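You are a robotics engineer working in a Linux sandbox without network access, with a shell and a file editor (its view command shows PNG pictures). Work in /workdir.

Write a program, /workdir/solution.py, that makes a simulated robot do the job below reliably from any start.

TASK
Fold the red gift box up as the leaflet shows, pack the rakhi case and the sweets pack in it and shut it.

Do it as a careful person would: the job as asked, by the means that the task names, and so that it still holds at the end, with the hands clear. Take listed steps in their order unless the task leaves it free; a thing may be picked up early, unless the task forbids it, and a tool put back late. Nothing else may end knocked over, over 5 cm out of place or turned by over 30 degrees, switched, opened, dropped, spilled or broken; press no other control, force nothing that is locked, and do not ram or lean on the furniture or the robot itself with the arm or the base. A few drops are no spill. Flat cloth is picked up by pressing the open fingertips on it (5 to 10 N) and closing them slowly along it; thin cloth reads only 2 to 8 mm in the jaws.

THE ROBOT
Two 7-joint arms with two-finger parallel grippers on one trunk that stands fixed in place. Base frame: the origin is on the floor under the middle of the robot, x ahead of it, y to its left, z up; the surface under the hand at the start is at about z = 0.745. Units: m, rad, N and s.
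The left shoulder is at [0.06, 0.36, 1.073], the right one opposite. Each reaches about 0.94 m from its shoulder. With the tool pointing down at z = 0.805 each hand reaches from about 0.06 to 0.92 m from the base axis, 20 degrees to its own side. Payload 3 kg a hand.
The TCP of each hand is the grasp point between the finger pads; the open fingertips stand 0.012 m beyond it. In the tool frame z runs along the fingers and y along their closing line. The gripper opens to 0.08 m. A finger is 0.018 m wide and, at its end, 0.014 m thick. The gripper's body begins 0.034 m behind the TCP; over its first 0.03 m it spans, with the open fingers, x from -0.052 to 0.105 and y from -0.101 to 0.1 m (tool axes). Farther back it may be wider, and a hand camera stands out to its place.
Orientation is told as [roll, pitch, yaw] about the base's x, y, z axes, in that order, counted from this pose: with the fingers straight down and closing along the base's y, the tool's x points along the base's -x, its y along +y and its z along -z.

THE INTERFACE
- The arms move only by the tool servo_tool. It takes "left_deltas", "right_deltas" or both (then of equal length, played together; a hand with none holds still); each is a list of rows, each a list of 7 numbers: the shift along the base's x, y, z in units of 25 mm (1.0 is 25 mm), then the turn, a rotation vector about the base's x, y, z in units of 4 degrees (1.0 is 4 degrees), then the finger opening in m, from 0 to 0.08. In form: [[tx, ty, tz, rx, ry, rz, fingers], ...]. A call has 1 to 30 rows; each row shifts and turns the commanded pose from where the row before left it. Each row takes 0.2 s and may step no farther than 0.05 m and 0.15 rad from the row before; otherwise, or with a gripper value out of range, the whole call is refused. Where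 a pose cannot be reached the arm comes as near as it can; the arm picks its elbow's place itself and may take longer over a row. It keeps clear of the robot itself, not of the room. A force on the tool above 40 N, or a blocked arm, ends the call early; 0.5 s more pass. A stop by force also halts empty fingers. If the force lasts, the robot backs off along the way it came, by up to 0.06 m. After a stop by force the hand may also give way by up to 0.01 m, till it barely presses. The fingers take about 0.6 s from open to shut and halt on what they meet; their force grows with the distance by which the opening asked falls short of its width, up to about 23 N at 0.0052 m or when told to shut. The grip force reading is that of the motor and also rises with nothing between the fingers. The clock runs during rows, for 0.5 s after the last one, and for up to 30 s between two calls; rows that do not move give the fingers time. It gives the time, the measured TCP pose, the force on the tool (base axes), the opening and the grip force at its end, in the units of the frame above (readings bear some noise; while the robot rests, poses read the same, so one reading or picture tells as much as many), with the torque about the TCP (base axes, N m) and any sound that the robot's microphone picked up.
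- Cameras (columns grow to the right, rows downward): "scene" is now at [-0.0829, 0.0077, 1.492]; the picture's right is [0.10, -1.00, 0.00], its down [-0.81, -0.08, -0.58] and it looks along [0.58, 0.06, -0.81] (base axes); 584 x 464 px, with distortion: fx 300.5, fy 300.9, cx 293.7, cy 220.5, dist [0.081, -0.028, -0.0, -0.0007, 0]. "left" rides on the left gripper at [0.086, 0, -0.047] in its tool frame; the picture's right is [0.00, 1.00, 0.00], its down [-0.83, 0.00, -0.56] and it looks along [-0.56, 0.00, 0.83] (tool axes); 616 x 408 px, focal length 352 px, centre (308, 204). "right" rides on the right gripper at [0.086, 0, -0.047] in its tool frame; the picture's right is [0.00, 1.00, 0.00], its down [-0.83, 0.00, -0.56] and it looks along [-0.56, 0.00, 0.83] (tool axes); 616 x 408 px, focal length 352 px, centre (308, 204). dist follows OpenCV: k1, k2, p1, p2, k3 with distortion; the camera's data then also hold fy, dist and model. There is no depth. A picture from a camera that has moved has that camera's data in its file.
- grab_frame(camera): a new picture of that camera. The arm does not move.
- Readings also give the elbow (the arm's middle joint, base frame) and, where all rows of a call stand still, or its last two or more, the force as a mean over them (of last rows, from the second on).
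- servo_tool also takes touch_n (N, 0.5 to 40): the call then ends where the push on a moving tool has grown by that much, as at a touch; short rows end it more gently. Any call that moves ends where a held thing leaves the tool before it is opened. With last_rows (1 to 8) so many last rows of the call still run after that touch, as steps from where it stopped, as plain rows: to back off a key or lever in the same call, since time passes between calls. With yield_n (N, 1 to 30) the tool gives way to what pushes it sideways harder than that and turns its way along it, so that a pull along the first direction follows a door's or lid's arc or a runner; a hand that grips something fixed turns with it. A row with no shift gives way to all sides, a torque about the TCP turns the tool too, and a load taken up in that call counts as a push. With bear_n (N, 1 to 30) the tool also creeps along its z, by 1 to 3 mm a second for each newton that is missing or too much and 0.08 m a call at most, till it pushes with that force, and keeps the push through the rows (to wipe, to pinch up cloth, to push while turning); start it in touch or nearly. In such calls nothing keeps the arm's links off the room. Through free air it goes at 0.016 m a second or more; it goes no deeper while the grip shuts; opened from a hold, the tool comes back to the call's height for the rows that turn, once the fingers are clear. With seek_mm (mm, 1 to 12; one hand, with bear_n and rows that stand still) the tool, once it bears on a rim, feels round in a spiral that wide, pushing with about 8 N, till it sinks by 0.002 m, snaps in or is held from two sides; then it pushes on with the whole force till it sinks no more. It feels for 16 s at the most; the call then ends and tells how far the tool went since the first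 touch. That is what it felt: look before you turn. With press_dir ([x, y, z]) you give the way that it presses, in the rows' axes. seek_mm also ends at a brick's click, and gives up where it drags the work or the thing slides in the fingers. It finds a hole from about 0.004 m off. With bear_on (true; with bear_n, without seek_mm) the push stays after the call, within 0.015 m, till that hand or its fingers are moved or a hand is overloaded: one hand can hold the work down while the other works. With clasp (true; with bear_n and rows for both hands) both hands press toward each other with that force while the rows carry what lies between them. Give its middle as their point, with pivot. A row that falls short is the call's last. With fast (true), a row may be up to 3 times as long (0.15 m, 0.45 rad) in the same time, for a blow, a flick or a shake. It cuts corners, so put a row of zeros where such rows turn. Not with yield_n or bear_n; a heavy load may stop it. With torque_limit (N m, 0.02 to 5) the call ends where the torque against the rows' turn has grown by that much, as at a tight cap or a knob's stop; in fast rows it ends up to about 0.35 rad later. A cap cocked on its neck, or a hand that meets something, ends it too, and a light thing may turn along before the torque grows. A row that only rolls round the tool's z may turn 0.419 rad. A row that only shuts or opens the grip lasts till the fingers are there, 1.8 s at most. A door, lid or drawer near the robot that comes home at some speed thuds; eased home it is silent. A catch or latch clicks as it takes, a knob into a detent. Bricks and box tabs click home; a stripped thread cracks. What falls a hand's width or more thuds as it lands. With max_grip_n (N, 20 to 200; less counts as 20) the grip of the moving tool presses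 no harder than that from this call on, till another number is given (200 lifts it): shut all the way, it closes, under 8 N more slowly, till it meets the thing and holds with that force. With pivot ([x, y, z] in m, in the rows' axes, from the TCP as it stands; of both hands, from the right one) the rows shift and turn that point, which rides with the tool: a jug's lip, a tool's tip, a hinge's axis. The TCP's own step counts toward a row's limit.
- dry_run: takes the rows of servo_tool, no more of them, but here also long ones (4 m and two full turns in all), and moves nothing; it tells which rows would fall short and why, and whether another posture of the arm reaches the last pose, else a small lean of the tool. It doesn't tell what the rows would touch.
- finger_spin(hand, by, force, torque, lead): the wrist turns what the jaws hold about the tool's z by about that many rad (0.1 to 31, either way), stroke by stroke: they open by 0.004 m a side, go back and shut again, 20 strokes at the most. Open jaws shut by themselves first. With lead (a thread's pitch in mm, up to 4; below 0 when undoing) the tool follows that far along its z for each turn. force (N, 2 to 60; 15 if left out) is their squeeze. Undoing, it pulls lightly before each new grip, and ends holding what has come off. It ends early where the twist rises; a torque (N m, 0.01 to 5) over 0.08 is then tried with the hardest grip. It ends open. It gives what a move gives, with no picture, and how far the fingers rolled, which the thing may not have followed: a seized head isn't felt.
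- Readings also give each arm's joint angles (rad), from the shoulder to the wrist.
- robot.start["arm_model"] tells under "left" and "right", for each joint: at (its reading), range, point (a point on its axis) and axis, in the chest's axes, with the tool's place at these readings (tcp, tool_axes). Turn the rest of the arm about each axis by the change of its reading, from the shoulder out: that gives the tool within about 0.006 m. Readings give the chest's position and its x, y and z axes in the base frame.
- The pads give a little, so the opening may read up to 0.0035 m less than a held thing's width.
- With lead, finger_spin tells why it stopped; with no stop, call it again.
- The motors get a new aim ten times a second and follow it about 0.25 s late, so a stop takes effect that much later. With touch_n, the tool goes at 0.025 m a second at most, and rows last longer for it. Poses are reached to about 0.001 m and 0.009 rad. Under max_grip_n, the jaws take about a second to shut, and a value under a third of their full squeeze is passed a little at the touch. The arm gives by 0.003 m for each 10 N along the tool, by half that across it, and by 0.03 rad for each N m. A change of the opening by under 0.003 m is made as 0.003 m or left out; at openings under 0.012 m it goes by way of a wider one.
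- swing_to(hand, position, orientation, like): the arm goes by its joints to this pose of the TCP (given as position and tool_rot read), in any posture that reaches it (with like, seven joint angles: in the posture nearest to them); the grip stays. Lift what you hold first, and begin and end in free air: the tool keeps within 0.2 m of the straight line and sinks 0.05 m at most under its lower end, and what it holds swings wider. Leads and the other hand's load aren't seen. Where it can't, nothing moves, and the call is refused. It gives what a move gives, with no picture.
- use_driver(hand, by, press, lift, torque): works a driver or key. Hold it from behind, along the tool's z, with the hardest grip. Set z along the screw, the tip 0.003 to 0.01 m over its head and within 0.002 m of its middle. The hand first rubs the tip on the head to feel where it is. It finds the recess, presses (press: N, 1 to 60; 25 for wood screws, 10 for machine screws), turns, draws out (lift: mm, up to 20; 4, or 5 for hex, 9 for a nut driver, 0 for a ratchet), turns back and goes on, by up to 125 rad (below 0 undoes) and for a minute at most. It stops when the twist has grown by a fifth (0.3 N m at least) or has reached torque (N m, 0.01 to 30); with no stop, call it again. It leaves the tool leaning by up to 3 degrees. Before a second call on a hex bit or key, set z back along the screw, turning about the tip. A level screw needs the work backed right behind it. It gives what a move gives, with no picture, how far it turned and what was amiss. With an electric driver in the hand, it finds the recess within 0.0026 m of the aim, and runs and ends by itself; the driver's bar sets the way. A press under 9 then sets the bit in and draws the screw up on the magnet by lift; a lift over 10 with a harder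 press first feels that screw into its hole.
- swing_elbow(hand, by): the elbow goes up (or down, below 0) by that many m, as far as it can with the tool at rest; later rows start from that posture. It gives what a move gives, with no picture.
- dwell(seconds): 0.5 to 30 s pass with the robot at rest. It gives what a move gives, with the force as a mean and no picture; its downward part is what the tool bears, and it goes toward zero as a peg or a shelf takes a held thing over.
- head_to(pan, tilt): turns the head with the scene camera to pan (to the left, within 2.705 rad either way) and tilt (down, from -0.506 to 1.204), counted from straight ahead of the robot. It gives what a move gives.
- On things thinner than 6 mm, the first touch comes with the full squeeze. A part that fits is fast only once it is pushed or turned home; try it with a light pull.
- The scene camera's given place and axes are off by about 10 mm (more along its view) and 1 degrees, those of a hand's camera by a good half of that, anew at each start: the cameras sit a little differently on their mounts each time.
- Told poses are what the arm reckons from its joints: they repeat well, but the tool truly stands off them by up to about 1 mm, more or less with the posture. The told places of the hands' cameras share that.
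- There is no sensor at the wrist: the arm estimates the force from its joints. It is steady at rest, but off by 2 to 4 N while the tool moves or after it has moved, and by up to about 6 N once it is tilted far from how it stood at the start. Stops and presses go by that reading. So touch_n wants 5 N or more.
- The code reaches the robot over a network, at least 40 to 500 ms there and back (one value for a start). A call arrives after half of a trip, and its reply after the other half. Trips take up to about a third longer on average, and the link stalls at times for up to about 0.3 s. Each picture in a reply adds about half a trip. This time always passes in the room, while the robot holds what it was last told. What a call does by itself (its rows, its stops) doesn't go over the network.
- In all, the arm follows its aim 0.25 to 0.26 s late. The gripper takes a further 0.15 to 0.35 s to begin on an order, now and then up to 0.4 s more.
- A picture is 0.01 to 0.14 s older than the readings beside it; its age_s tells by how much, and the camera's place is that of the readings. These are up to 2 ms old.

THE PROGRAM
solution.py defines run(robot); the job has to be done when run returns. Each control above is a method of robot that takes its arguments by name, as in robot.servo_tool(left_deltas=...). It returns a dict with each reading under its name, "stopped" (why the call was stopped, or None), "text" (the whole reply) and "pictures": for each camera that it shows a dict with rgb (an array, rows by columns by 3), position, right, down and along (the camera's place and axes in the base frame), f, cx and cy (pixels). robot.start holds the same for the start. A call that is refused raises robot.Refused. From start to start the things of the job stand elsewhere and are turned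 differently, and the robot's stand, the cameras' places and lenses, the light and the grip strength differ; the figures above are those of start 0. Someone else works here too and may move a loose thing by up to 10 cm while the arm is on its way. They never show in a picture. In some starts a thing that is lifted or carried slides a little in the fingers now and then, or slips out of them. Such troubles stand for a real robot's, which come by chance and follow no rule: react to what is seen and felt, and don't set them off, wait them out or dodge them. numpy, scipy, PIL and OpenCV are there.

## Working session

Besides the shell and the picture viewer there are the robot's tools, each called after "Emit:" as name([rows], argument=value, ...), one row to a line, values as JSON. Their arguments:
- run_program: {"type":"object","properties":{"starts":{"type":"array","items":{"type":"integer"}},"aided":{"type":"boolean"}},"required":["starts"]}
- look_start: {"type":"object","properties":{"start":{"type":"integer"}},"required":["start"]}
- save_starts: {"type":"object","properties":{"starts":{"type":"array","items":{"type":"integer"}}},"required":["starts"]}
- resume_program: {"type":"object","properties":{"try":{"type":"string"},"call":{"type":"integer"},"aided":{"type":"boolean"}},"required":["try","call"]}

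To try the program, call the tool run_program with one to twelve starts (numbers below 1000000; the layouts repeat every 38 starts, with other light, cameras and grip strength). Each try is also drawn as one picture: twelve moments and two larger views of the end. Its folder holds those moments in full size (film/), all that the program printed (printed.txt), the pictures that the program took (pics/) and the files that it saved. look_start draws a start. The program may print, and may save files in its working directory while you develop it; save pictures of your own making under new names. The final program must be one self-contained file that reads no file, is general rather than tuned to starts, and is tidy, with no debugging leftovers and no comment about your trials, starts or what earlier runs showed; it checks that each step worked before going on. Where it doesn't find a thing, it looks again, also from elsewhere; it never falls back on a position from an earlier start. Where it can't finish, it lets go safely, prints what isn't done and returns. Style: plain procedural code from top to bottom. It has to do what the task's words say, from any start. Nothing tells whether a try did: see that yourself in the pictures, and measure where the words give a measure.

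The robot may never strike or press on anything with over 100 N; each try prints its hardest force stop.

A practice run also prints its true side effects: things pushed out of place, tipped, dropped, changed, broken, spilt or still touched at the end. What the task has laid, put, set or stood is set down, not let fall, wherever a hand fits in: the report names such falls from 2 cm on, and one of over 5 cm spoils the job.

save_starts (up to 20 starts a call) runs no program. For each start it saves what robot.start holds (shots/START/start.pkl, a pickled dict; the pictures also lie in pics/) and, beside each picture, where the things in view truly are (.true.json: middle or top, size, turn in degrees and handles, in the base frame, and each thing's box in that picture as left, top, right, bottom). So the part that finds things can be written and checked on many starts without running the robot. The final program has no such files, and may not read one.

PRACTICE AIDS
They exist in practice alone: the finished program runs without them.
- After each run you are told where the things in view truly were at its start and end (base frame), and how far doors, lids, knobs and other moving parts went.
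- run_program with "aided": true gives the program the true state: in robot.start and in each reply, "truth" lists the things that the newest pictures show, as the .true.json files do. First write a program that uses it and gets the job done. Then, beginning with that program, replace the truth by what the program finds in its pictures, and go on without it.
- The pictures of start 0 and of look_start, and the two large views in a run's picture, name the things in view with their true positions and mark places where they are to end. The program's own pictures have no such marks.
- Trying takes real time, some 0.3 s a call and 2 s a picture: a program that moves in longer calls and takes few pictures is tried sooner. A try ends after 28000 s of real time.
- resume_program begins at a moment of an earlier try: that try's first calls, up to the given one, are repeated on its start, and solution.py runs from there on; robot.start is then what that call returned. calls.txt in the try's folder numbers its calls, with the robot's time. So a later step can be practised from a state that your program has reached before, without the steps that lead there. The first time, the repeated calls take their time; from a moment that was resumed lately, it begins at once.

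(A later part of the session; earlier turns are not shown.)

```bash
cd /workdir && cat src/c_motion.py
```

```text
# ---------------------------------------------------------------- moving

def in_base(u, v, z):
    return turn(Z, known["yaw"]) @ (u, v, z) + (known["x"], known["y"], TABLE)


def in_box(point):
    return (point - (known["x"], known["y"], TABLE)) @ turn(Z, known["yaw"])


def upright(camera):
    """Tool axes with the fingers straight down and the hand's camera standing out in this direction."""
    return turn(Z, camera) @ np.diag([1.0, -1.0, -1.0])


def over(x, y, z, camera, opening=80):
    """The pose with the fingertips at height z over this place on the table."""
    return np.array([x, y, TABLE + z + TIP]), upright(camera), opening


def pose(u, v, z, camera, opening=0, toward=0, lean=0, edge=0):
    """The pose with the fingertips at this point of the box frame and the hand's top leaning toward a direction.

    The point meant lies on the fingertips' end face, by edge from their middle in that direction."""
    direction = np.append(unit(known["yaw"] + toward), 0)
    tilt = turn(np.cross(Z, direction), lean)
    axes = tilt @ upright(known["yaw"] + camera)
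    return in_base(u, v, z) - edge * tilt @ direction - TIP * axes[:, 2], axes, opening


def shifted(start, u=0, v=0, z=0, opening=None):
    return start[0] + turn(Z, known["yaw"]) @ (u, v, z), start[1], start[2] if opening is None else opening


def swung(start, point, toward, angle):
    """The pose after tipping toward a direction about a level axis through this point of the box frame."""
    tilt, centre = turn(np.cross(Z, np.append(unit(known["yaw"] + toward), 0)), angle), in_base(*point)
    return centre + tilt @ (start[0] - centre), tilt @ start[1], start[2]


def outward(hand):
    """The direction in the box frame that points to this hand's own side while the lid lies away from the robot."""
    return 90 - 90 * hand


def measured(hand):
    axes = Rotation.from_euler("xyz", reading[NAME[hand] + "_tool_rot"]).as_matrix() @ upright(180)
    return 1000 * np.array(reading[NAME[hand] + "_position"]), axes


def width(hand):
    return float(np.clip(1000 * reading[NAME[hand] + "_gripper_width"], 0, 80))


def move(robot, paths, step=40, swing=8, rest=0, touch=None):
    """Takes the hands together through their poses, at step mm and swing degrees a row, and holds for rest rows.

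    Returns whether a touch of so many newtons ended the move; any other stop is an error."""
    rows, now = {hand: [] for hand in paths}, {hand: aim[hand] for hand in paths}
    for index in range(max(map(len, paths.values()))):
        goals = {hand: path[min(index, len(path) - 1)] for hand, path in paths.items()}
        shifts = {hand: goals[hand][0] - now[hand][0] for hand in paths}
        turns = {hand: Rotation.from_matrix(goals[hand][1] @ now[hand][1].T).as_rotvec(degrees=True) for hand in paths}
        count = max(1, *(int(np.ceil(max(np.linalg.norm(shifts[hand]) / step, np.linalg.norm(turns[hand]) / swing))) for hand in paths))
        for hand in paths:
            rows[hand] += [[*(shifts[hand] / count / 25).tolist(), *(turns[hand] / count / 4).tolist(), goals[hand][2] / 1000]] * count
        now = goals
    for hand in paths:
        rows[hand] += [[0.0] * 6 + rows[hand][-1][6:]] * rest
    options = {} if touch is None else {"touch_n": touch}
    for first in range(0, max(map(len, rows.values())), 30):
        reading.update(robot.servo_tool(**{NAME[hand] + "_deltas": rows[hand][first:first + 30] for hand in paths}, **options))
        if reading["stopped"] or "out of reach" in reading["text"]:
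            for hand in aim if reading["stopped"] else paths:
                aim[hand] = (*measured(hand), rows[hand][min(first + 29, len(rows[hand]) - 1)][6] * 1000 if hand in paths else aim[hand][2])
            if touch is not None and "touch" in (reading["stopped"] or ""):
                return True
            raise RuntimeError(reading["stopped"] or "a hand could not reach its place")
    aim.update(now)
    return False


def wait(robot, seconds):
    reading.update(robot.dwell(seconds=seconds))


def jaws(robot, hand, opening):
    move(robot, {hand: [shifted(aim[hand], opening=opening)]}, rest=3)


def wrist_turn(hand, axes):
    """The camera's direction, counted so that the wrist can go straight from one such value to another."""
    middle = 180 + 70 * hand
    return middle + wrapped(np.degrees(np.arctan2(axes[1, 0], axes[0, 0])) - middle)


def travel(robot, goals):
    """Takes the hands straight up, across at a safe height and down to their goals."""
    paths = {}
    for hand, goal in goals.items():
        start = aim[hand]
        high = [(np.append(end[0][:2], max(end[0][2], TABLE + TRAVEL_HEIGHT + TIP)), end[1], end[2]) for end in (start, goal)]
        halfway = (high[0][0] + high[1][0]) / 2, upright((wrist_turn(hand, start[1]) + wrist_turn(hand, goal[1])) / 2), goal[2]
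        paths[hand] = [high[0], halfway, high[1], goal]
    move(robot, paths, step=45)
    for hand, goal in goals.items():
        if goal[0][2] > TABLE + 240:
            settle_elbow(robot, hand)


def settle_elbow(robot, hand):
    """Brings a wandering elbow back over the line from shoulder to hand, away from the walls."""
    joints = reading[NAME[hand] + "_joint angles"]
    if abs(joints[2]) > 0.5:
        place, axes, _ = aim[hand]
        with suppress(robot.Refused):
            reading.update(robot.swing_to(hand=NAME[hand], position=(place / 1000).tolist(),
                                          orientation=Rotation.from_matrix(axes @ upright(180).T).as_euler("xyz").tolist(),
                                          like=[joints[0] + joints[2], joints[1], 0, joints[3], 0, joints[5], joints[6]]))
            aim[hand] = (*measured(hand), aim[hand][2])


def aside(hand):
    return over(500, -300 * hand, 290, 180 + 90 * hand)


def lookout(hand, v):
    """Where this hand's camera sees the box from its own side, with this part of the box in the middle."""
    x, y, _ = in_base(0, v, 0)
    return over(min(x, 640), y - 140 * hand, 240, 180 + 90 * hand)


def press(robot, hand, force):
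    """From a light touch, presses down so hard. The arm gives forward as it does, which is allowed for."""
    depth = force / STIFFNESS
    move(robot, {hand: [(aim[hand][0] - (0.3 * depth, 0, depth), *aim[hand][1:])]}, step=3, rest=1)


def lift_off(robot, hand):
    """Takes the load off a pressing hand slowly and raises it clear of the box."""
    start = measured(hand)[0], *aim[hand][1:]
    move(robot, {hand: [shifted(start, z=8)]}, step=4)
    move(robot, {hand: [shifted(start, z=max(TABLE + TRAVEL_HEIGHT - start[0][2], 10))]}, step=25)


def let_go(robot):
    """Opens what is gripped and takes both hands up and to their sides."""
    for hand in NAME:
        aim[hand] = (*measured(hand), min(width(hand) + 14 * (width(hand) > 2), 80))
    move(robot, {hand: [aim[hand]] for hand in NAME}, rest=3)
    move(robot, {hand: [shifted(aim[hand], z=25)] for hand in NAME}, step=6)
    travel(robot, {hand: aside(hand) for hand in NAME})


# ---------------------------------------------------------------- keeping track of the box

def survey(robot, *changed, hands=(LEFT, RIGHT), v=50):
    """Measures the box with the hands' cameras. If it is not where it was, the head's camera looks for it."""
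    for attempt in range(3):
        travel(robot, {hand: lookout(hand, v) for hand in hands})
        views = [snap(robot, NAME[hand]) for hand in hands]
        if locate(views, changed) > 0.45:
            return
        before = dict(known)
        known.update(search(views, known, PANELS, 50, 14))
        if locate(views, changed) > 0.45:
            return
        known.update(before)
        if len(hands) < 2:
            break
        travel(robot, {hand: aside(hand) for hand in hands})
        known.update(search([snap(robot, camera) for camera in CAMERAS], known, PANELS, 150, 40 + 140 * attempt))
    raise RuntimeError("the box does not look as it should")


def glance(robot, hand, parts=PANELS, state=None):
    """Refines the box's pose from where this hand hovers, and makes sure that the box is still there."""
    views = [snap(robot, NAME[hand])]
    state = fit(views, {**known, **(state or {})}, {"x": 1.5, "y": 1.5, "yaw": 0.4}, parts, reaches=(12, 6, 3))
    found, expected = agreement(views, state, parts, reach=4)
    if expected >= 25:
        if found < 0.35 * expected:
            raise RuntimeError("the box has moved")
        known.update({key: state[key] for key in POSE})


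def approach(robot, hand, goal, height=90, **seen):
    """Brings the hand to this height over the pose goal and glances at the box. An idle hand makes way."""
    goals = {hand: shifted(goal, z=height)}
    if aim[-hand][0][2] > TABLE + TRAVEL_HEIGHT - 10:
        goals[-hand] = aside(-hand)
    travel(robot, goals)
    glance(robot, hand, **seen)


def pin(robot, hand, goal, force=27):
    """Holds the box down on the table with this hand's fingertips; goal() gives their pose."""
    approach(robot, hand, goal())
    move(robot, {hand: [shifted(goal(), z=12)]}, step=20)
    move(robot, {hand: [goal()]}, step=4)
    press(robot, hand, force)


def pinch(robot, hand, goal, thickness):
    """Takes a standing wall of the box between the jaws; goal() gives their pose."""
    approach(robot, hand, goal())
    move(robot, {hand: [shifted(goal(), z=45)]}, step=20)
    if move(robot, {hand: [shifted(goal(), z=15)]}, step=5, touch=9):
        raise RuntimeError("a finger came down on the wall")
    move(robot, {hand: [goal()]}, step=8)
    jaws(robot, hand, 0)
    if not thickness - 2.5 < width(hand) < thickness + 4:
        raise RuntimeError("the wall is not between the jaws")


def release(robot, hand):
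    jaws(robot, hand, width(hand) + 16)
    move(robot, {hand: [shifted(aim[hand], z=60)]}, step=15)


def tip_box(robot, hand, hinge, toward, top):
    """Tips the gripped box about a crease whose panel stays on the table, which bends that crease, and sets it
    down again. If the other hand holds the panel, it leaves as the crease goes slack."""
    start = aim[hand]

    def arc(first, last):
        return [swung(start, hinge, toward, angle) for angle in np.linspace(first, last, int(abs(last - first) / 4) + 2)[1:]]

    move(robot, {hand: arc(0, top)}, step=15, rest=12)
    move(robot, {hand: arc(top, 0.6 * top)}, step=15)
    if aim[-hand][0][2] < TABLE + 50:
        lift_off(robot, -hand)
    move(robot, {hand: arc(0.6 * top, 0)}, step=15, rest=2)
```

```bash
cd /workdir && cat src/d_steps.py src/e_run.py
```

```text
# ---------------------------------------------------------------- getting ready

def look_around(robot):
    """Finds the blank and the table's edge and, from many views of the blank, how each camera sits on its mount."""
    for attempt in range(3):
        reading.update(robot.head_to(pan=(0, 0.25, -0.25)[attempt], tilt=0.95))
        travel(robot, {hand: aside(hand) for hand in NAME})
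        views = [snap(robot, "scene")]
        rough = find_blank(views[0])
        if rough is None:
            continue
        known.update({key: rough[key] for key in POSE})
        x, y, _ = in_base(0, 60, 0)
        close = []
        for hand in NAME:
            for camera in (180 + 10 * hand, 180 + 90 * hand, 180 + 160 * hand):
                for group, out, height in ((views, 165 * unit(camera), 250), (close, 40 * unit(camera), 100)):
                    travel(robot, {hand: over(min(x + out[0], 620), y + out[1], height, camera)})
                    group.append(snap(robot, NAME[hand]))
            travel(robot, {hand: aside(hand)})
        free = {**POSE, **mount_errors(*CAMERAS)}
        state = fit(views, search(views[1:], known, PANELS, 60, 10), free, reaches=(24, 16, 10, 6, 4))
        state = fit(views + close, state, free, reaches=(10, 6, 4, 3, 2))
        if all(found > 0.55 * expected for found, expected in (agreement([view], state) for view in views)):
            known.update(state)
            known["edge"] = find_table_edge(views[0])
            if known["edge"] is not None:
                return
    raise RuntimeError("the blank or the table's edge cannot be found")


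def seek_pack(robot, hand, name):
    """Looks for a pack on the table with the head's camera and then with the hands'."""
    travel(robot, {side: aside(side) for side in NAME})
    for camera in ("scene", NAME[hand], NAME[-hand]):
        place = find_pack(snap(robot, camera), name)
        if place is not None:
            return place
    for x, y in ((380, 420), (560, 420), (560, 150), (380, 150)):
        travel(robot, {hand: over(x, -y * hand, 290, 180 + 90 * hand)})
        place = find_pack(snap(robot, NAME[hand]), name)
        if place is not None:
            return place
    raise RuntimeError(f"the {name} cannot be found")


def pick(robot, hand, name, place=None):
    """Grips a pack across its width, gently, and raises it just off the table."""
    across = PACKS[name][1]
    for attempt in range(6):
        place = seek_pack(robot, hand, name) if place is None else place
        middle = 180 + 45 * hand
        camera = middle + wrapped(2 * (place[2] - middle)) / 2
        back = (35, 90, -15)[attempt % 3] * unit(camera)
        travel(robot, {hand: over(place[0] + back[0], place[1] + back[1], 110, camera)})
        place = find_pack(snap(robot, NAME[hand]), name)
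        if place is None:
            continue
        camera += wrapped(2 * (place[2] - camera)) / 2
        move(robot, {hand: [over(place[0], place[1], (60, 100)[attempt % 2], camera)]}, step=20)
        again = find_pack(snap(robot, NAME[hand]), name)
        if again is None or np.linalg.norm(again[:2] - place[:2]) > 6:
            place = again
            continue
        move(robot, {hand: [over(place[0], place[1], 30, camera)]}, step=10)
        if not move(robot, {hand: [over(place[0], place[1], PACK_GRIP, camera)]}, step=5, touch=8):
            jaws(robot, hand, across - 4)
            if across - 3.2 < width(hand) < across + 3:
                move(robot, {hand: [shifted(aim[hand], z=8)]}, step=4)
                return
        jaws(robot, hand, 80)
        place = None
    raise RuntimeError(f"the {name} cannot be gripped")


def carry(robot, hand, name, path, step=14):
    """Carries a pack along a path; tells whether it is still in the jaws."""
    across = PACKS[name][1]
    try:
        move(robot, {hand: [(place, axes, across - 4) for place, axes, _ in path]}, step=step, swing=5)
    except RuntimeError:
        if width(hand) > across - 3.2:
            raise
    return width(hand) > across - 3.2


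def clear_table(robot):
    """Sets each pack down far out on its own side, unless it lies there already."""
    for name, hand in OWNER.items():
        for attempt in range(5):
            place = seek_pack(robot, hand, name)
            spot = (max(known["edge"] + 120, 440), -375 * hand)
            if -hand * place[1] > 345 and place[0] < spot[0] + 70:
                break
            pick(robot, hand, name, place)
            if carry(robot, hand, name, [over(*spot, PACK_GRIP + 8, 180)]):
                move(robot, {hand: [shifted(aim[hand], z=-8)]}, step=4, touch=8)
            jaws(robot, hand, 80)
        else:
            raise RuntimeError(f"the {name} cannot be moved out of the way")


def slide(robot, hands, centre, goal, angle):
    """Moves hands that hold the box so that this point of it comes to goal while it turns by an angle."""
    start = in_base(*centre, 0)
    shift = np.append(goal - start[:2], 0)
    shares = np.linspace(0, 1, int(max(abs(angle) / 3, np.linalg.norm(shift) / 12)) + 2)[1:]
    move(robot, {hand: [(start + share * shift + turn(Z, share * angle) @ (aim[hand][0] - start),
                         turn(Z, share * angle) @ aim[hand][1], aim[hand][2]) for share in shares] for hand in hands}, rest=2)
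    known["yaw"] = wrapped(known["yaw"] + angle)
    known["x"], known["y"] = goal - (turn(Z, known["yaw"]) @ (*centre, 0))[:2]


def square_up(robot):
    """Slides the blank till it lies straight ahead, lid away, steering it by two opposite notches of its outline."""
    goal = np.array([max(known["edge"] + 220, 515), 0])
    for attempt in range(7):
        angle = wrapped(-90 - known["yaw"])
        if abs(angle) < 5 and np.linalg.norm(in_base(0, 55, 0)[:2] - goal) < 15:
            return
        way, skew = np.sign(angle), wrapped(-2 * angle) / 2
        if abs(skew) < 53:
            notches = [(117, 140, 0), (-117, 140, 180)]
            angle = angle if abs(angle) < 90 else 60 * way - skew
        else:
            notches = [(-93 * way, -143, -90), (117 * way, 140, outward(way))]
            angle -= 35 * way
        notches = dict(zip((RIGHT, LEFT), sorted(notches, key=lambda notch: in_base(*notch[:2], 0)[1])))

        def fingers(z, gap):
            return {hand: shifted(pose(u, v, z, camera), gap * np.sign(u), gap * np.sign(v)) for hand, (u, v, camera) in notches.items()}

        travel(robot, fingers(90, 3))
        glance(robot, RIGHT)
        move(robot, {hand: [fingers(12, 3)[hand]] for hand in NAME}, step=20)
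        move(robot, {hand: [fingers(1.3, 3)[hand], fingers(1.3, 0)[hand]] for hand in NAME}, step=4)
        slide(robot, NAME, (0, 55), goal, angle)
        move(robot, {hand: [shifted(aim[hand], z=10)] for hand in NAME}, step=4)
        survey(robot)
    raise RuntimeError("the blank does not slide into place")


# ---------------------------------------------------------------- folding the tray

def crease_side(robot, side):
    """Gives a side its first bend: one hand holds it down, and a rubber pad lifts the blank by its other edge."""
    other = NAME[-side] + " side"
    pin(robot, side, lambda: pose(99 * side, 0, CARD, outward(side), 80, outward(side), 21, FINGER_HALF_WIDTH), force=23)
    reach, rise = (163, 0) + 45 * unit(known[other])

    def lifter(angle, gap):
        out, up = (reach + gap) * unit(angle)
        return pose(side * (81.5 - out), 0, up + max(rise - 6, 0.2), -90, 50, outward(-side), 3.5, 25)

    travel(robot, {-side: shifted(lifter(0, 8), z=70)})
    move(robot, {-side: [shifted(lifter(0, 8), z=12)]}, step=20)
    move(robot, {-side: [lifter(0, 5), lifter(0, -3.5), lifter(0, -3.5)]}, step=3)
    move(robot, {-side: [lifter(angle, -3.5) for angle in (0.4, 1, 2, 3, 4, 6, 8, 10, 12, 14, 16, 18, 20, 22)]}, step=8, rest=16)
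    move(robot, {-side: [lifter(angle, -3.5) for angle in (19, 16, 13, 11)]}, step=6)
    lift_off(robot, side)
    survey(robot, span("left side", 0, 30), span("right side", 0, 30))


def pusher(hinge, out, length, angle):
    """Shut fingertips behind a panel of this length that has risen by this angle. Its crease passes through hinge,
    and flat it pointed in the direction out. While it is low they lean in under its edge and bear against it."""
    lean = np.interp(angle, (12, 30, 150, 178), (10, 19, 19, 8))
    overlap = np.interp(angle, (20, 30, 75), (4, 4.5, 9))
    squeeze = np.interp(angle, (10, 15, 30, 75), (2, 3, 3, 0))
    if angle < 90 - lean:
        tip = (length - squeeze) * unit(angle) - overlap * unit(90 - lean)
    else:
        tip = (length - overlap) * unit(angle)
    reach, height = tip + CARD / 2 * (unit(angle - 90) + (0, 1))
    return pose(*(hinge + reach * unit(out)), max(height, 18 * np.sin(np.radians(lean))), out, 0, out, lean, -FINGER_HALF_WIDTH)


def fold(robot, hand, hinge, out, length, start, top, seconds, **seen):
    """Folds a panel from the angle start to the angle top and holds it there, as card springs back by nearly half."""
    first = max(start - 25, 10)
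    angles = [first] + [angle for angle in (15, 20, 30, 45, 60, 75, 90, 105, 120, 135, 150, 165) if first < angle < top] + [top]
    approach(robot, hand, shifted(pusher(hinge, out, length, first), *(8 * unit(out))), **seen)
    path = [pusher(hinge, out, length, angle) for angle in angles]
    move(robot, {hand: [shifted(path[0], *(8 * unit(out)), 12)]}, step=20)
    move(robot, {hand: [shifted(path[0], *(6 * unit(out)))]}, step=4)
    move(robot, {hand: path}, step=6)
    wait(robot, seconds)
    move(robot, {hand: [pusher(hinge, out, length, angle) for angle in np.linspace(top, 0.42 * top, 7)[1:]]}, step=12)
    move(robot, {hand: [shifted(aim[hand], *(15 * unit(out)), 60)]})


def hold_floor(robot, hand, u):
    pin(robot, hand, lambda: pose(u * hand, 0, CARD, outward(hand), 80))


def raise_sides(robot):
    """Leaflet step 2."""
    for attempt in range(5):
        side = RIGHT if known["right side"] <= known["left side"] else LEFT
        if known[NAME[side] + " side"] > 7:
            break
        crease_side(robot, side)
    for side in (RIGHT, LEFT):
        name, top = NAME[side] + " side", 146
        for attempt in range(4):
            if known[name] > 81:
                break
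            if known[name] > 50:
                top = min(top + (86 - known[name]) / 0.6, 160)
            hold_floor(robot, -side, 45)
            fold(robot, side, (81.5 * side, 0), outward(side), 45, known[name], top, 7)
            lift_off(robot, -side)
            survey(robot, span(name, 0, 105), *(span(NAME[side] + ear, -45, 10) for ear in (" front ear", " back ear")))
        if known[name] < 75:
            raise RuntimeError(f"the {name} does not stay up")


def ear_pusher(side, end, angle, slope):
    """Shut fingertips behind the front (end -1) or back (end 1) ear at this angle; its side stands at slope."""
    inward, along = 33 * unit(90 - angle) + CARD / 2 * unit(180 - angle)
    u, z = (81.5, CARD / 2) + 41 * unit(slope) + inward * unit(slope + 90)
    u += FINGER_HALF_WIDTH * np.clip(unit(angle)[0] / 0.35, -1, 1) - 1.8
    v = 73 + along + FINGER_THICKNESS * np.clip(unit(angle)[1] / 0.35, -1, 1)
    rise = np.interp(angle, (45, 70, 105, 130), (0, 4, 4, 0))
    return pose(side * u, end * v, z - 10 + rise, outward(side), 0, outward(side), 10)


def fold_ear(robot, side, end, top):
    """Sweeps an ear round its upright crease to the angle top and back."""
    start = known[f"{NAME[side]} {'front' if end < 0 else 'back'} ear"] - 22
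    slope = min(known[NAME[side] + " side"], 84)
    approach(robot, side, ear_pusher(side, end, start, slope), 60)
    move(robot, {side: [shifted(ear_pusher(side, end, start, slope), z=22)]}, step=20)
    move(robot, {side: [ear_pusher(side, end, angle, slope) for angle in np.linspace(start, top, 15)]}, step=8)
    wait(robot, 2)
    back = [ear_pusher(side, end, angle, slope) for angle in np.linspace(top, 65, 7)[1:]]
    move(robot, {side: back + [shifted(back[-1], z=50)]}, step=15)


def straighten_side(robot, side):
    """Pushes a side upright again; folding its ears presses it outward."""
    path = [pusher((81.5 * side, 0), outward(side), 45, angle) for angle in (55, 70, 85, 94, 85, 70, 55)]
    travel(robot, {side: shifted(path[0], z=40)})
    move(robot, {side: path + [shifted(path[0], z=40)]}, step=8)


def turn_ears_in(robot):
    """Leaflet step 3."""
    for side in (LEFT, RIGHT):
        wall = NAME[side] + " side"
        ears = {1: NAME[side] + " back ear", -1: NAME[side] + " front ear"}
        for top in (158, 168, 174, None):
            open_ends = [end for end in ears if known[ears[end]] < 81]
            if not open_ends or top is None:
                break
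            hold_floor(robot, -side, 55)
            for end in open_ends:
                fold_ear(robot, side, end, top)
                known[ears[end]] = 85
                survey(robot, span(wall, 60, 95), span(ears[end], -30, 115), hands=(side,))
            straighten_side(robot, side)
            lift_off(robot, -side)
            survey(robot, span(wall, 60, 95), *(span(ear, -30, 115) for ear in ears.values()))
        if min(known[ear] for ear in ears.values()) < 75:
            raise RuntimeError(f"the {NAME[side]} ears do not stay in")


def front_shapes():
    """The shapes to try for the three panels of the front: locked, or sprung open by more or less."""
    angles = [(90, 90)] + [(wall, top) for wall in range(0, 81, 5) for top in range(0, 71, 10) if top <= wall + 20]
    return [{"front wall": wall, "wall top": top, "inner wall": top} for wall, top in angles]


def crease_front(robot):
    """Gives the front its first bend: it is held down while the tray is tipped toward it by a back ear."""
    pin(robot, LEFT, lambda: pose(-60, -138, CARD, 180, 33))
    pinch(robot, RIGHT, lambda: pose(55, 74, 22, 0, 30), CARD)
    tip_box(robot, RIGHT, (0, -76.5, CARD / 2), -90, 35)
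    release(robot, RIGHT)
    survey(robot, front_shapes(), v=0)


def roll_front(robot):
    """Leaflet steps 4 to 6. One finger raises the front wall and rolls the rest over its top; the jaws then close
    on both walls, and the other hand presses the tabs into their slots."""
    for attempt in range(6):
        if known["front wall"] > 84:
            return
        if known["front wall"] < 10:
            crease_front(robot)
            continue
        pin(robot, LEFT, lambda: pose(-50, 85, CARD, 180, 80))
        approach(robot, RIGHT, pose(47, -190, 8, 0, 40, -90, 5, -33.2))
        path = [pose(47, v, z, 0, 40, -90, lean, -33.2) for v, z, lean in FRONT_ROLL]
        move(robot, {RIGHT: path[:1]}, step=20)
        move(robot, {RIGHT: path[1:]}, step=5)
        for v, z, opening in FRONT_SQUEEZE:
            move(robot, {RIGHT: [pose(47, v, z, 0, opening)]}, step=4, rest=2)
        lift_off(robot, LEFT)
        top = pose(-50, -72, 50, 180)
        move(robot, {LEFT: [shifted(top, z=80), shifted(top, z=12)]}, step=20)
        move(robot, {LEFT: [top]}, step=4)
        press(robot, LEFT, 15)
        jaws(robot, RIGHT, 0)
        jaws(robot, RIGHT, 14)
        press(robot, LEFT, 12)
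        release(robot, RIGHT)
        lift_off(robot, LEFT)
        survey(robot, front_shapes(), v=0)
    raise RuntimeError("the front wall does not lock")


# ---------------------------------------------------------------- folding the lid

def hold_front(robot, hand, u=45, z=26):
    pinch(robot, hand, lambda: pose(u * hand, -73.2, z, outward(hand), 32), 9.7)


def face_lid(robot, yaw):
    """Slides the box, which the right hand holds, to where it is worked with its lid away (-90) or to the right (-180)."""
    place = (max(known["edge"] + 90, 400), 0) if yaw == -90 else (max(known["edge"] + 125, 440), 60)
    slide(robot, (RIGHT,), (0, 0), np.array(place), wrapped(yaw - known["yaw"]))


def lid_shapes():
    return span("back wall", 0, 60), span("lid", -5, 15)


def place_box(robot, yaw, raise_lid=False):
    """Turns the box to this yaw. With raise_lid it is first tipped onto its back wall, after which the lid stands open."""
    hold_front(robot, RIGHT, 40, 9 if raise_lid else 26)
    if raise_lid:
        face_lid(robot, -180)
        tip_box(robot, RIGHT, (0, 76.5, CARD / 2), 90, 88)
    face_lid(robot, yaw)
    release(robot, RIGHT)
    survey(robot, *lid_shapes(), v=100)


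def crease_lid(robot):
    """Gives the wings and the flap their first bends: each is held down while the tray is tipped toward it."""
    place_box(robot, -90)
    for name, hand, spot, hinge, toward, top in (
            ("right wing", RIGHT, (89, 205, CARD, 0, 40), (83, 0, 0), 0, 40),
            ("flap", RIGHT, (40, 277, CARD, 90, 30), (0, 264.8, CARD / 2), 90, 30),
            ("left wing", LEFT, (-89, 205, CARD, 180, 40), (-83, 0, 0), 180, 40)):
        for attempt in range(3):
            if known[name] > 9:
                break
            hold_front(robot, -hand, 60, 20)
            pin(robot, hand, lambda: pose(*spot), force=22)
            tip_box(robot, -hand, hinge, toward, top + 4 * attempt)
            release(robot, -hand)
            survey(robot, span(name, 0, 35), v=150)
        if known[name] < 7:
            raise RuntimeError(f"the {name} takes no bend")


def raise_back(robot):
    """Leaflet step 7."""
    for attempt in range(3):
        place_box(robot, -90, raise_lid=True)
        if known["back wall"] > 25:
            return
    raise RuntimeError("the back wall does not rise")


def pin_lid(robot, hand, u, v, camera):
    """Presses the open lid down on the table."""
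    slope = known["back wall"] + known["lid"]
    approach(robot, hand, pose(u, v, CARD, camera, 60), 150)
    path = [pose(u, 76.5 + (v - 76.5) * unit(angle)[0], CARD + (v - 40) * unit(angle)[1], camera, 60)
            for angle in np.linspace(slope + 10, 0, 12)]
    move(robot, {hand: path[:1]}, step=20)
    move(robot, {hand: path[1:]}, step=6)
    press(robot, hand, 26)


def fold_on_lid(robot, name, hand, spot, hinge, out, least, wanted, top):
    """Folds a wing or the flap, farther each time, till it stays at least so far up. The other hand holds the lid."""
    for attempt in range(4):
        if known[name] >= least:
            return
        if known[name] > 0.4 * top:
            top = min(top + (wanted - known[name]) / 0.55, 178)
        pin_lid(robot, -hand, *spot)
        fold(robot, hand, hinge, out, 36.5, known[name], top, 7, parts=LID_PARTS, state={"back wall": 0, "lid": 0})
        move(robot, {-hand: [shifted(aim[-hand], z=12)]}, step=3)
        move(robot, {-hand: [shifted(aim[-hand], v=-20, z=100)]}, step=8)
        survey(robot, *lid_shapes(), span(name, 0, 115), v=150)
    if known[name] < least - 4:
        raise RuntimeError(f"the {name} does not stay up")


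def fold_wings(robot):
    """Leaflet step 8, the wings."""
    for side in (RIGHT, LEFT):
        fold_on_lid(robot, NAME[side] + " wing", side, (-35 * side, 200, outward(-side)), (77 * side, 205), outward(side), 89, 94, 164)


def fold_flap(robot):
    """Leaflet step 8, the flap. It is left short of square, so that it springs against the front wall and holds the lid."""
    place_box(robot, -180)
    fold_on_lid(robot, "flap", RIGHT, (0, 160, -90), (0, 264.8), 90, 52, 62, 110)
    place_box(robot, -90, raise_lid=True)
STEPS = [
    ("finding the blank", look_around),
    ("making room", clear_table),
    ("laying the blank straight", square_up),
    ("raising the sides", raise_sides),
    ("turning the ears in", turn_ears_in),
    ("rolling the front wall", roll_front),
    ("creasing the lid", crease_lid),
    ("raising the back wall", raise_back),
    ("folding the wings", fold_wings),
    ("folding the flap", fold_flap),
]


def run(robot):
    reading.update(robot.start)
    known.update({name: 0.0 for name in PANELS}, x=0.0, y=0.0, yaw=0.0)
    known.update({(camera, i): 0.0 for camera in CAMERAS for i in range(6)})
    for hand in NAME:
        aim[hand] = (*measured(hand), width(hand))
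    for index, (what, step) in enumerate(STEPS):
        try:
            step(robot)
        except (RuntimeError, robot.Refused) as trouble:
            print(f"Stopped while {what}: {trouble}. Not done: {', '.join(name for name, _ in STEPS[index:])}.")
            let_go(robot)
            return
```

```bash
cd /workdir && cat dev/mk.py dev/hook.py dev/lg.sh dev/callat.sh dev/mont.py
```

```text
"""mk.py [first last rundir-prefix] [-v a,b]  -> solution.py with dev hook;  mk.py final -> plain"""
import sys,glob
a=sys.argv[1:]; V=[]
if '-v' in a: i=a.index('-v'); V=a[i+1].split(','); a=a[:i]
XF=None
if '-x' in a: i=a.index('-x'); XF=a[i+1]; a=a[:i]+a[i+2:]
src=''.join(open(f).read() for f in sorted(glob.glob('/workdir/src/?_*.py')))
if a!=['final']:
    first,last=(int(a[0]),int(a[1])) if a else (0,99); res=None
    if first:
        d=glob.glob('/workdir/runs/'+a[2]+'*')[0]; res=[eval(l)[1] for l in open(d+'/states.txt') if eval(l)[0]==first][0]; print('resume',d.split('/')[-1],'call',res[3])
    src+=f'\n\nFIRST,LAST,VERBOSE={first},{last},{V}\nRESUME={res!r}\n'+open('/workdir/dev/hook.py').read()
if XF: src+=open('/workdir/dev/'+XF).read()+'\nSTEPS[FIRST]=("exp",_exp)\n'
compile(src,'solution.py','exec'); open('/workdir/solution.py','w').write(src)


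# ======== dev hook
import time as _time, inspect as _ins
np.set_printoptions(suppress=True,precision=1,linewidth=200)
def log(*a):
    with open('log.txt','a') as f: f.write(' '.join(str(x) for x in a)+'\n')
_SH={'left side':'LS','right side':'RS','left front ear':'LFE','right front ear':'RFE','left back ear':'LBE','right back ear':'RBE','front wall':'FW','wall top':'WT','inner wall':'IW','back wall':'BW','lid':'LID','left wing':'LW','right wing':'RW','flap':'FL'}
_T={}; _N=[0]; _last={}; _seen={}
def _take(r):
    t=r.get('truth')
    if t is None: return
    for x in (t['things'] if isinstance(t,dict) else t):
        n=x['name'].replace('red gift box ','').replace('lid wing','wing').replace('lid flap','flap'); _T[n]=x; _seen[n]=_N[0]
class _Rb:
    def __init__(s,r): s.r=r; s.start=r.start; s.Refused=r.Refused
    def __getattr__(s,n):
        def f(**k):
            r=getattr(s.r,n)(**k); _N[0]+=1; _take(r)
            if n!='grab_frame':
                if r.get('stopped'): log('   STOP #%d'%_N[0],_who(),r['stopped'][:80],*[np.round(r[h+'_joint angles'],2).tolist() for h in ('left','right')])
                for l in r['text'].split('\n'):
                    if l.split(':')[0] not in s.start and not any(w in l for w in ('mean','still pressing','stops so far','joints allow','stopped in row')): log('   NOTE',_who(),l[:200])
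            return r
        return f
def _who(): return '<'.join([f.function for f in _ins.stack(0) if not f.function.startswith('_') and f.function not in ('f','move','run','<module>','<lambda>','<listcomp>')][:2])
def _true():
    ch=[]
    for n,s in _SH.items():
        if n in _T and abs(_T[n]['now']-_last.get(n,0))>1.5: ch.append('%s=%.0f'%(s,_T[n]['now'])); _last[n]=_T[n]['now']
    return ' '.join(ch)
def _perr():
    b=_T.get('red gift box')
    if not b: return ''
    return 'box(%.0f,%.0f,%.0f) err(%.1f,%.1f,%.1f)'%(known['x'],known['y'],known['yaw'],known['x']-1000*b['centre'][0],known['y']-1000*b['centre'][1],wrapped(known['yaw']-b['yaw']))+(' TILT%d'%b['tilt'] if b['tilt'] else '')
_move=move
def move(robot,paths,**k):
    try: return _move(robot,paths,**k)
    finally:
        w=_who()
        if any(x in w for x in VERBOSE) and not w.startswith('travel'):
            o=''
            for h in paths:
                p,R=measured(h); o+=' %s%s F%s w%.1f'%(NAME[h][0],in_box(p+TIP*R[:,2]),np.array(reading[NAME[h]+'_force'])@turn(Z,known['yaw']),width(h))
            log('  #%d'%_N[0],w.split('<')[0],o,_true())
def _elb(h):
    e=1000*np.array(reading[NAME[h]+'_elbow']); p,R=measured(h); d=(p-207*R[:,2])[:2]-(60,-360*h); d/=np.linalg.norm(d)
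    return -h*(d[0]*(e[1]+360*h)-d[1]*(e[0]-60))
_travel=travel
def travel(robot,goals):
    try: return _travel(robot,goals)
    finally:
        if 'travel' in VERBOSE or max(abs(_elb(h)) for h in goals)>110: log('  #%d elbow'%_N[0],_who(),' '.join('%s out=%.0f q=%s'%(NAME[h][0],_elb(h),np.array(reading[NAME[h]+'_joint angles'])) for h in goals))
_settle=settle_elbow
def settle_elbow(robot,hand):
    q=np.array(reading[NAME[hand]+'_joint angles']); t=reading['time_s']; a=aim[hand][0]; _settle(robot,hand)
    if 'settle' in VERBOSE and t!=reading['time_s']: log('  #%d settle'%_N[0],NAME[hand],q,np.array(reading[NAME[hand]+'_joint angles']),'%.1fs'%(reading['time_s']-t),aim[hand][0]-a)
_locate=locate
def locate(views,changed):
    t=_time.time(); r=_locate(views,changed); changed=[c for x in changed for c in x[0]]
    log('#%d t=%.0f'%(_N[0],reading['time_s']),_who().split('<')[-1],'ok=%.2f'%r,_perr(),' '.join('%s=%.0f'%(s,known[n])+('/%.0f'%_T[n]['now'] if n in _T and _N[0]-_seen[n]<3 else '') for n,s in _SH.items() if n in changed or (n in _T and _N[0]-_seen[n]<3 and abs(_T[n]['now']-known[n])>3)),'%.1fs'%(_time.time()-t)); return r
_glance=glance
def glance(robot,hand,*a,**k):
    b=np.array([known[x] for x in POSE]); _glance(robot,hand,*a,**k); d=np.array([known[x] for x in POSE])-b
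    if abs(d).max()>1.2 or 'glance' in VERBOSE: log('  #%d glance'%_N[0],NAME[hand],d,_perr())
_find_pack=find_pack
def find_pack(view,name,*a,**k):
    p=_find_pack(view,name,*a,**k); t=_T.get(name)
    if p is None or 'pack' in VERBOSE: log('  #%d pack'%_N[0],view['name'],name,p,(p[:2]-1000*np.array(t['centre'][:2])) if t and p is not None else '')
    return p
_run=run
def run(robot):
    rb=_Rb(robot); _take(robot.start); all_steps=list(STEPS)
    def wrap(i,fn):
        def _g(r):
            if RESUME and i==FIRST:
                known.update(RESUME[0]); white.update({k:np.array(v) for k,v in RESUME[1].items()}); aim.update({h:(np.array(a[0]),np.array(a[1]),a[2]) for h,a in RESUME[2].items()}); _N[0]=RESUME[3]
            log('== step',i,fn.__name__,'t=%.0f call=%d'%(reading['time_s'],_N[0]))
            with open('states.txt','a') as f: f.write(repr((i,({k:(None if v is None else float(v)) for k,v in known.items()},{k:v.tolist() for k,v in white.items()},{h:(a[0].tolist(),a[1].tolist(),float(a[2])) for h,a in aim.items()},_N[0])))+'\n')
            if i>LAST: raise SystemExit
            try: return fn(r)
            except Exception as e: log('FAIL',repr(e)); raise
        return _g
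    STEPS[:]=[(n,wrap(i,f)) for i,(n,f) in enumerate(all_steps+[('end',lambda r:None)])][FIRST:]
    try:
        if 'left_position' not in robot.start: rb.start=robot.dwell(seconds=0.5)
        _run(rb)
    except SystemExit: pass
    log('END',_perr(),' '.join('%s=%.0f'%(s,_T[n]['now']) for n,s in _SH.items() if n in _T),'edge',known.get('edge'))

def from_truth(robot,pose_too=True):
    for c in CAMERAS: robot.grab_frame(camera=c)
    b=_T['red gift box']
    if pose_too: known.update(x=1000*b['centre'][0],y=1000*b['centre'][1],yaw=b['yaw'])
    for n in _SH:
        if n in _T: known[n]=_T[n]['now']
    reading.update(robot.dwell(seconds=0.5))
    for h in NAME: aim[h]=(*measured(h),width(h) if width(h)>0.5 else 0)
def show(tag,*hands):
    for h in hands:
        p,R=measured(h); log('  ',tag,NAME[h][0],'tip',in_box(p+TIP*R[:,2]),'off',(p-aim[h][0])@turn(Z,known['yaw']),'F',np.array(reading[NAME[h]+'_force'])@turn(Z,known['yaw']),'w%.1f'%width(h),'q',np.array(reading[NAME[h]+'_joint angles']),_true())
cd /workdir; date; n=$(ls runs | tail -1 | cut -c1-3); for d in runs/${2:-$n}_*; do echo "##### $d"; sed -E 's/  +/ /g; s/\[ /[/g' $d/log.txt | cut -c1-${1:-220}; cat $d/printed.txt | head -20; done
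# callat.sh run time : calls near that time
awk -v t=$2 '($2>t-3 && $2<t+3){print}' /workdir/runs/$1*/calls.txt | cut -c1-60
import sys,cv2,numpy as np
d=sys.argv[1]; ims=[cv2.imread(f'{d}/pics/{n}.png') for n in sys.argv[2:]]
ims=[cv2.resize(i,(500,int(500*408/616))) for i in ims]
for i,n in zip(ims,sys.argv[2:]): cv2.putText(i,n,(5,18),0,0.6,(255,255,0),2)
while len(ims)%3: ims.append(ims[0]*0)
cv2.imwrite('/tmp/m.png',np.vstack([np.hstack(ims[i:i+3]) for i in range(0,len(ims),3)]))
```

Emit:
resume_program(try="057_start28", call=30, aided=true)

```text
start 28: the program ran to its end; ended at 497 s after 192 calls; force stops 0; side effects: none; picture: runs/058_start28/film.png
truly, at the start (base frame, m): red gift box middle [0.448, -0.031, 0.746], turned -123.0 degrees; rakhi case middle [0.478, 0.246, 0.754], turned 172.0 degrees; red gift box inside top [0.45, -0.032, 0.748], turned -123.0 degrees; sweets pack middle [0.444, -0.319, 0.754], turned -96.0 degrees; red gift box right lid wing middle [0.563, -0.216, 0.746], turned to 0.0 degrees (shut 90.0, open 0.0); red gift box left side middle [0.504, 0.056, 0.746], turned to 0.0 degrees (shut 90.0, open 0.0); red gift box left back ear middle [0.587, 0.003, 0.746], turned to 0.0 degrees (shut 90.0, open 0.0); red gift box left front ear middle [0.419, 0.111, 0.746], turned to -0.0 degrees (shut 90.0, open 0.0); red gift box right back ear middle [0.476, -0.172, 0.746], turned to 0.0 degrees (shut 90.0, open 0.0); red gift box lid flap middle [0.687, -0.183, 0.746], turned to 0.0 degrees (shut 90.0, open 0.0); red gift box lid middle [0.611, -0.135, 0.746], turned to 0.0 degrees (shut 90.0, open 0.0); red gift box left lid wing middle [0.664, -0.058, 0.746], turned to 0.0 degrees (shut 90.0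, open 0.0); red gift box back wall middle [0.532, -0.085, 0.746], turned to -0.0 degrees (shut 90.0, open 0.0); orange t-shirt middle [0.671, 0.405, 0.777], its own corners (two of the hem, then the upper outer ends) [[0.592, 0.4, 0.746], [0.664, 0.408, 0.746], [0.72, 0.306, 0.746], [0.616, 0.482, 0.746]], the middle of its top edge [0.755, 0.382, 0.75], 20% lying open; red gift box front wall middle [0.365, 0.022, 0.746], turned to -0.0 degrees (shut 90.0, open 0.0); red gift box right side middle [0.392, -0.119, 0.746], turned to 0.0 degrees (shut 90.0, open 0.0)
truly, at the end (base frame, m): red gift box middle [0.452, -0.001, 0.747], turned -92.0 degrees; rakhi case middle [0.44, 0.375, 0.754], turned 180.0 degrees; red gift box inside top [0.454, -0.001, 0.748], turned -92.0 degrees; sweets pack middle [0.441, -0.375, 0.754], turned 180.0 degrees; orange t-shirt middle [0.671, 0.405, 0.777], its own corners (two of the hem, then the upper outer ends) [[0.592, 0.4, 0.746], [0.664, 0.408, 0.746], [0.72, 0.306, 0.746], [0.616, 0.482, 0.746]], the middle of its top edge [0.755, 0.382, 0.75], 20% lying open; red gift box right back ear middle [0.547, -0.108, 0.747], turned to 0.1 degrees (shut 90.0, open 0.0); red gift box left side middle [0.455, 0.103, 0.747], turned to 1.0 degrees (shut 90.0, open 0.0); red gift box right side middle [0.449, -0.105, 0.747], turned to 0.1 degrees (shut 90.0, open 0.0); red gift box left back ear middle [0.554, 0.1, 0.747], turned to -0.0 degrees (shut 90.0, open 0.0); red gift box left front ear middle [0.353, 0.106, 0.747], turned to -0.0 degrees (shut 90.0, open 0.0); red gift box right lid wing middle [0.645, -0.101, 0.747], turned to 1.2 degrees (shut 90.0, open 0.0); red gift box right front ear middle [0.347, -0.102, 0.747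], turned to 0.1 degrees (shut 90.0, open 0.0); red gift box left lid wing middle [0.651, 0.087, 0.747], turned to 0.0 degrees (shut 90.0, open 0.0); red gift box back wall middle [0.551, -0.004, 0.747], turned to -0.0 degrees (shut 90.0, open 0.0); red gift box lid middle [0.645, -0.007, 0.747], turned to -0.0 degrees (shut 90.0, open 0.0); red gift box front wall middle [0.353, 0.002, 0.747], turned to 0.7 degrees (shut 90.0, open 0.0)
truly, parts that move: red gift box right lid wing turns from 90 (shut) to 0 (open) degrees: 0 at the start, 0 to 1.2 on the way, 1.2 at the end; red gift box left side turns from 90 (shut) to 0 (open) degrees: 0 at the start, 0 to 1.1 on the way, 1 at the end; red gift box left back ear turns from 90 (shut) to 0 (open) degrees: 0 at the start, 0 to 0 on the way, -0 at the end; red gift box left front ear turns from 90 (shut) to 0 (open) degrees: -0 at the start, -0 to -0 on the way, -0 at the end; red gift box right back ear turns from 90 (shut) to 0 (open) degrees: 0 at the start, 0 to 0.1 on the way, 0.1 at the end; red gift box lid flap turns from 90 (shut) to 0 (open) degrees: 0 at the start, 0 to 0 on the way, 0 at the end; red gift box lid turns from 90 (shut) to 0 (open) degrees: 0 at the start, 0 to 0 on the way, -0 at the end; red gift box left lid wing turns from 90 (shut) to 0 (open) degrees: 0 at the start, 0 to 0 on the way, 0 at the end
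Stopped while raising the sides: the right side does not stay up. Not done: raising the sides, turning the ears in, rolling the front wall, creasing the lid, raising the back wall, folding the wings, folding the flap, end.
```

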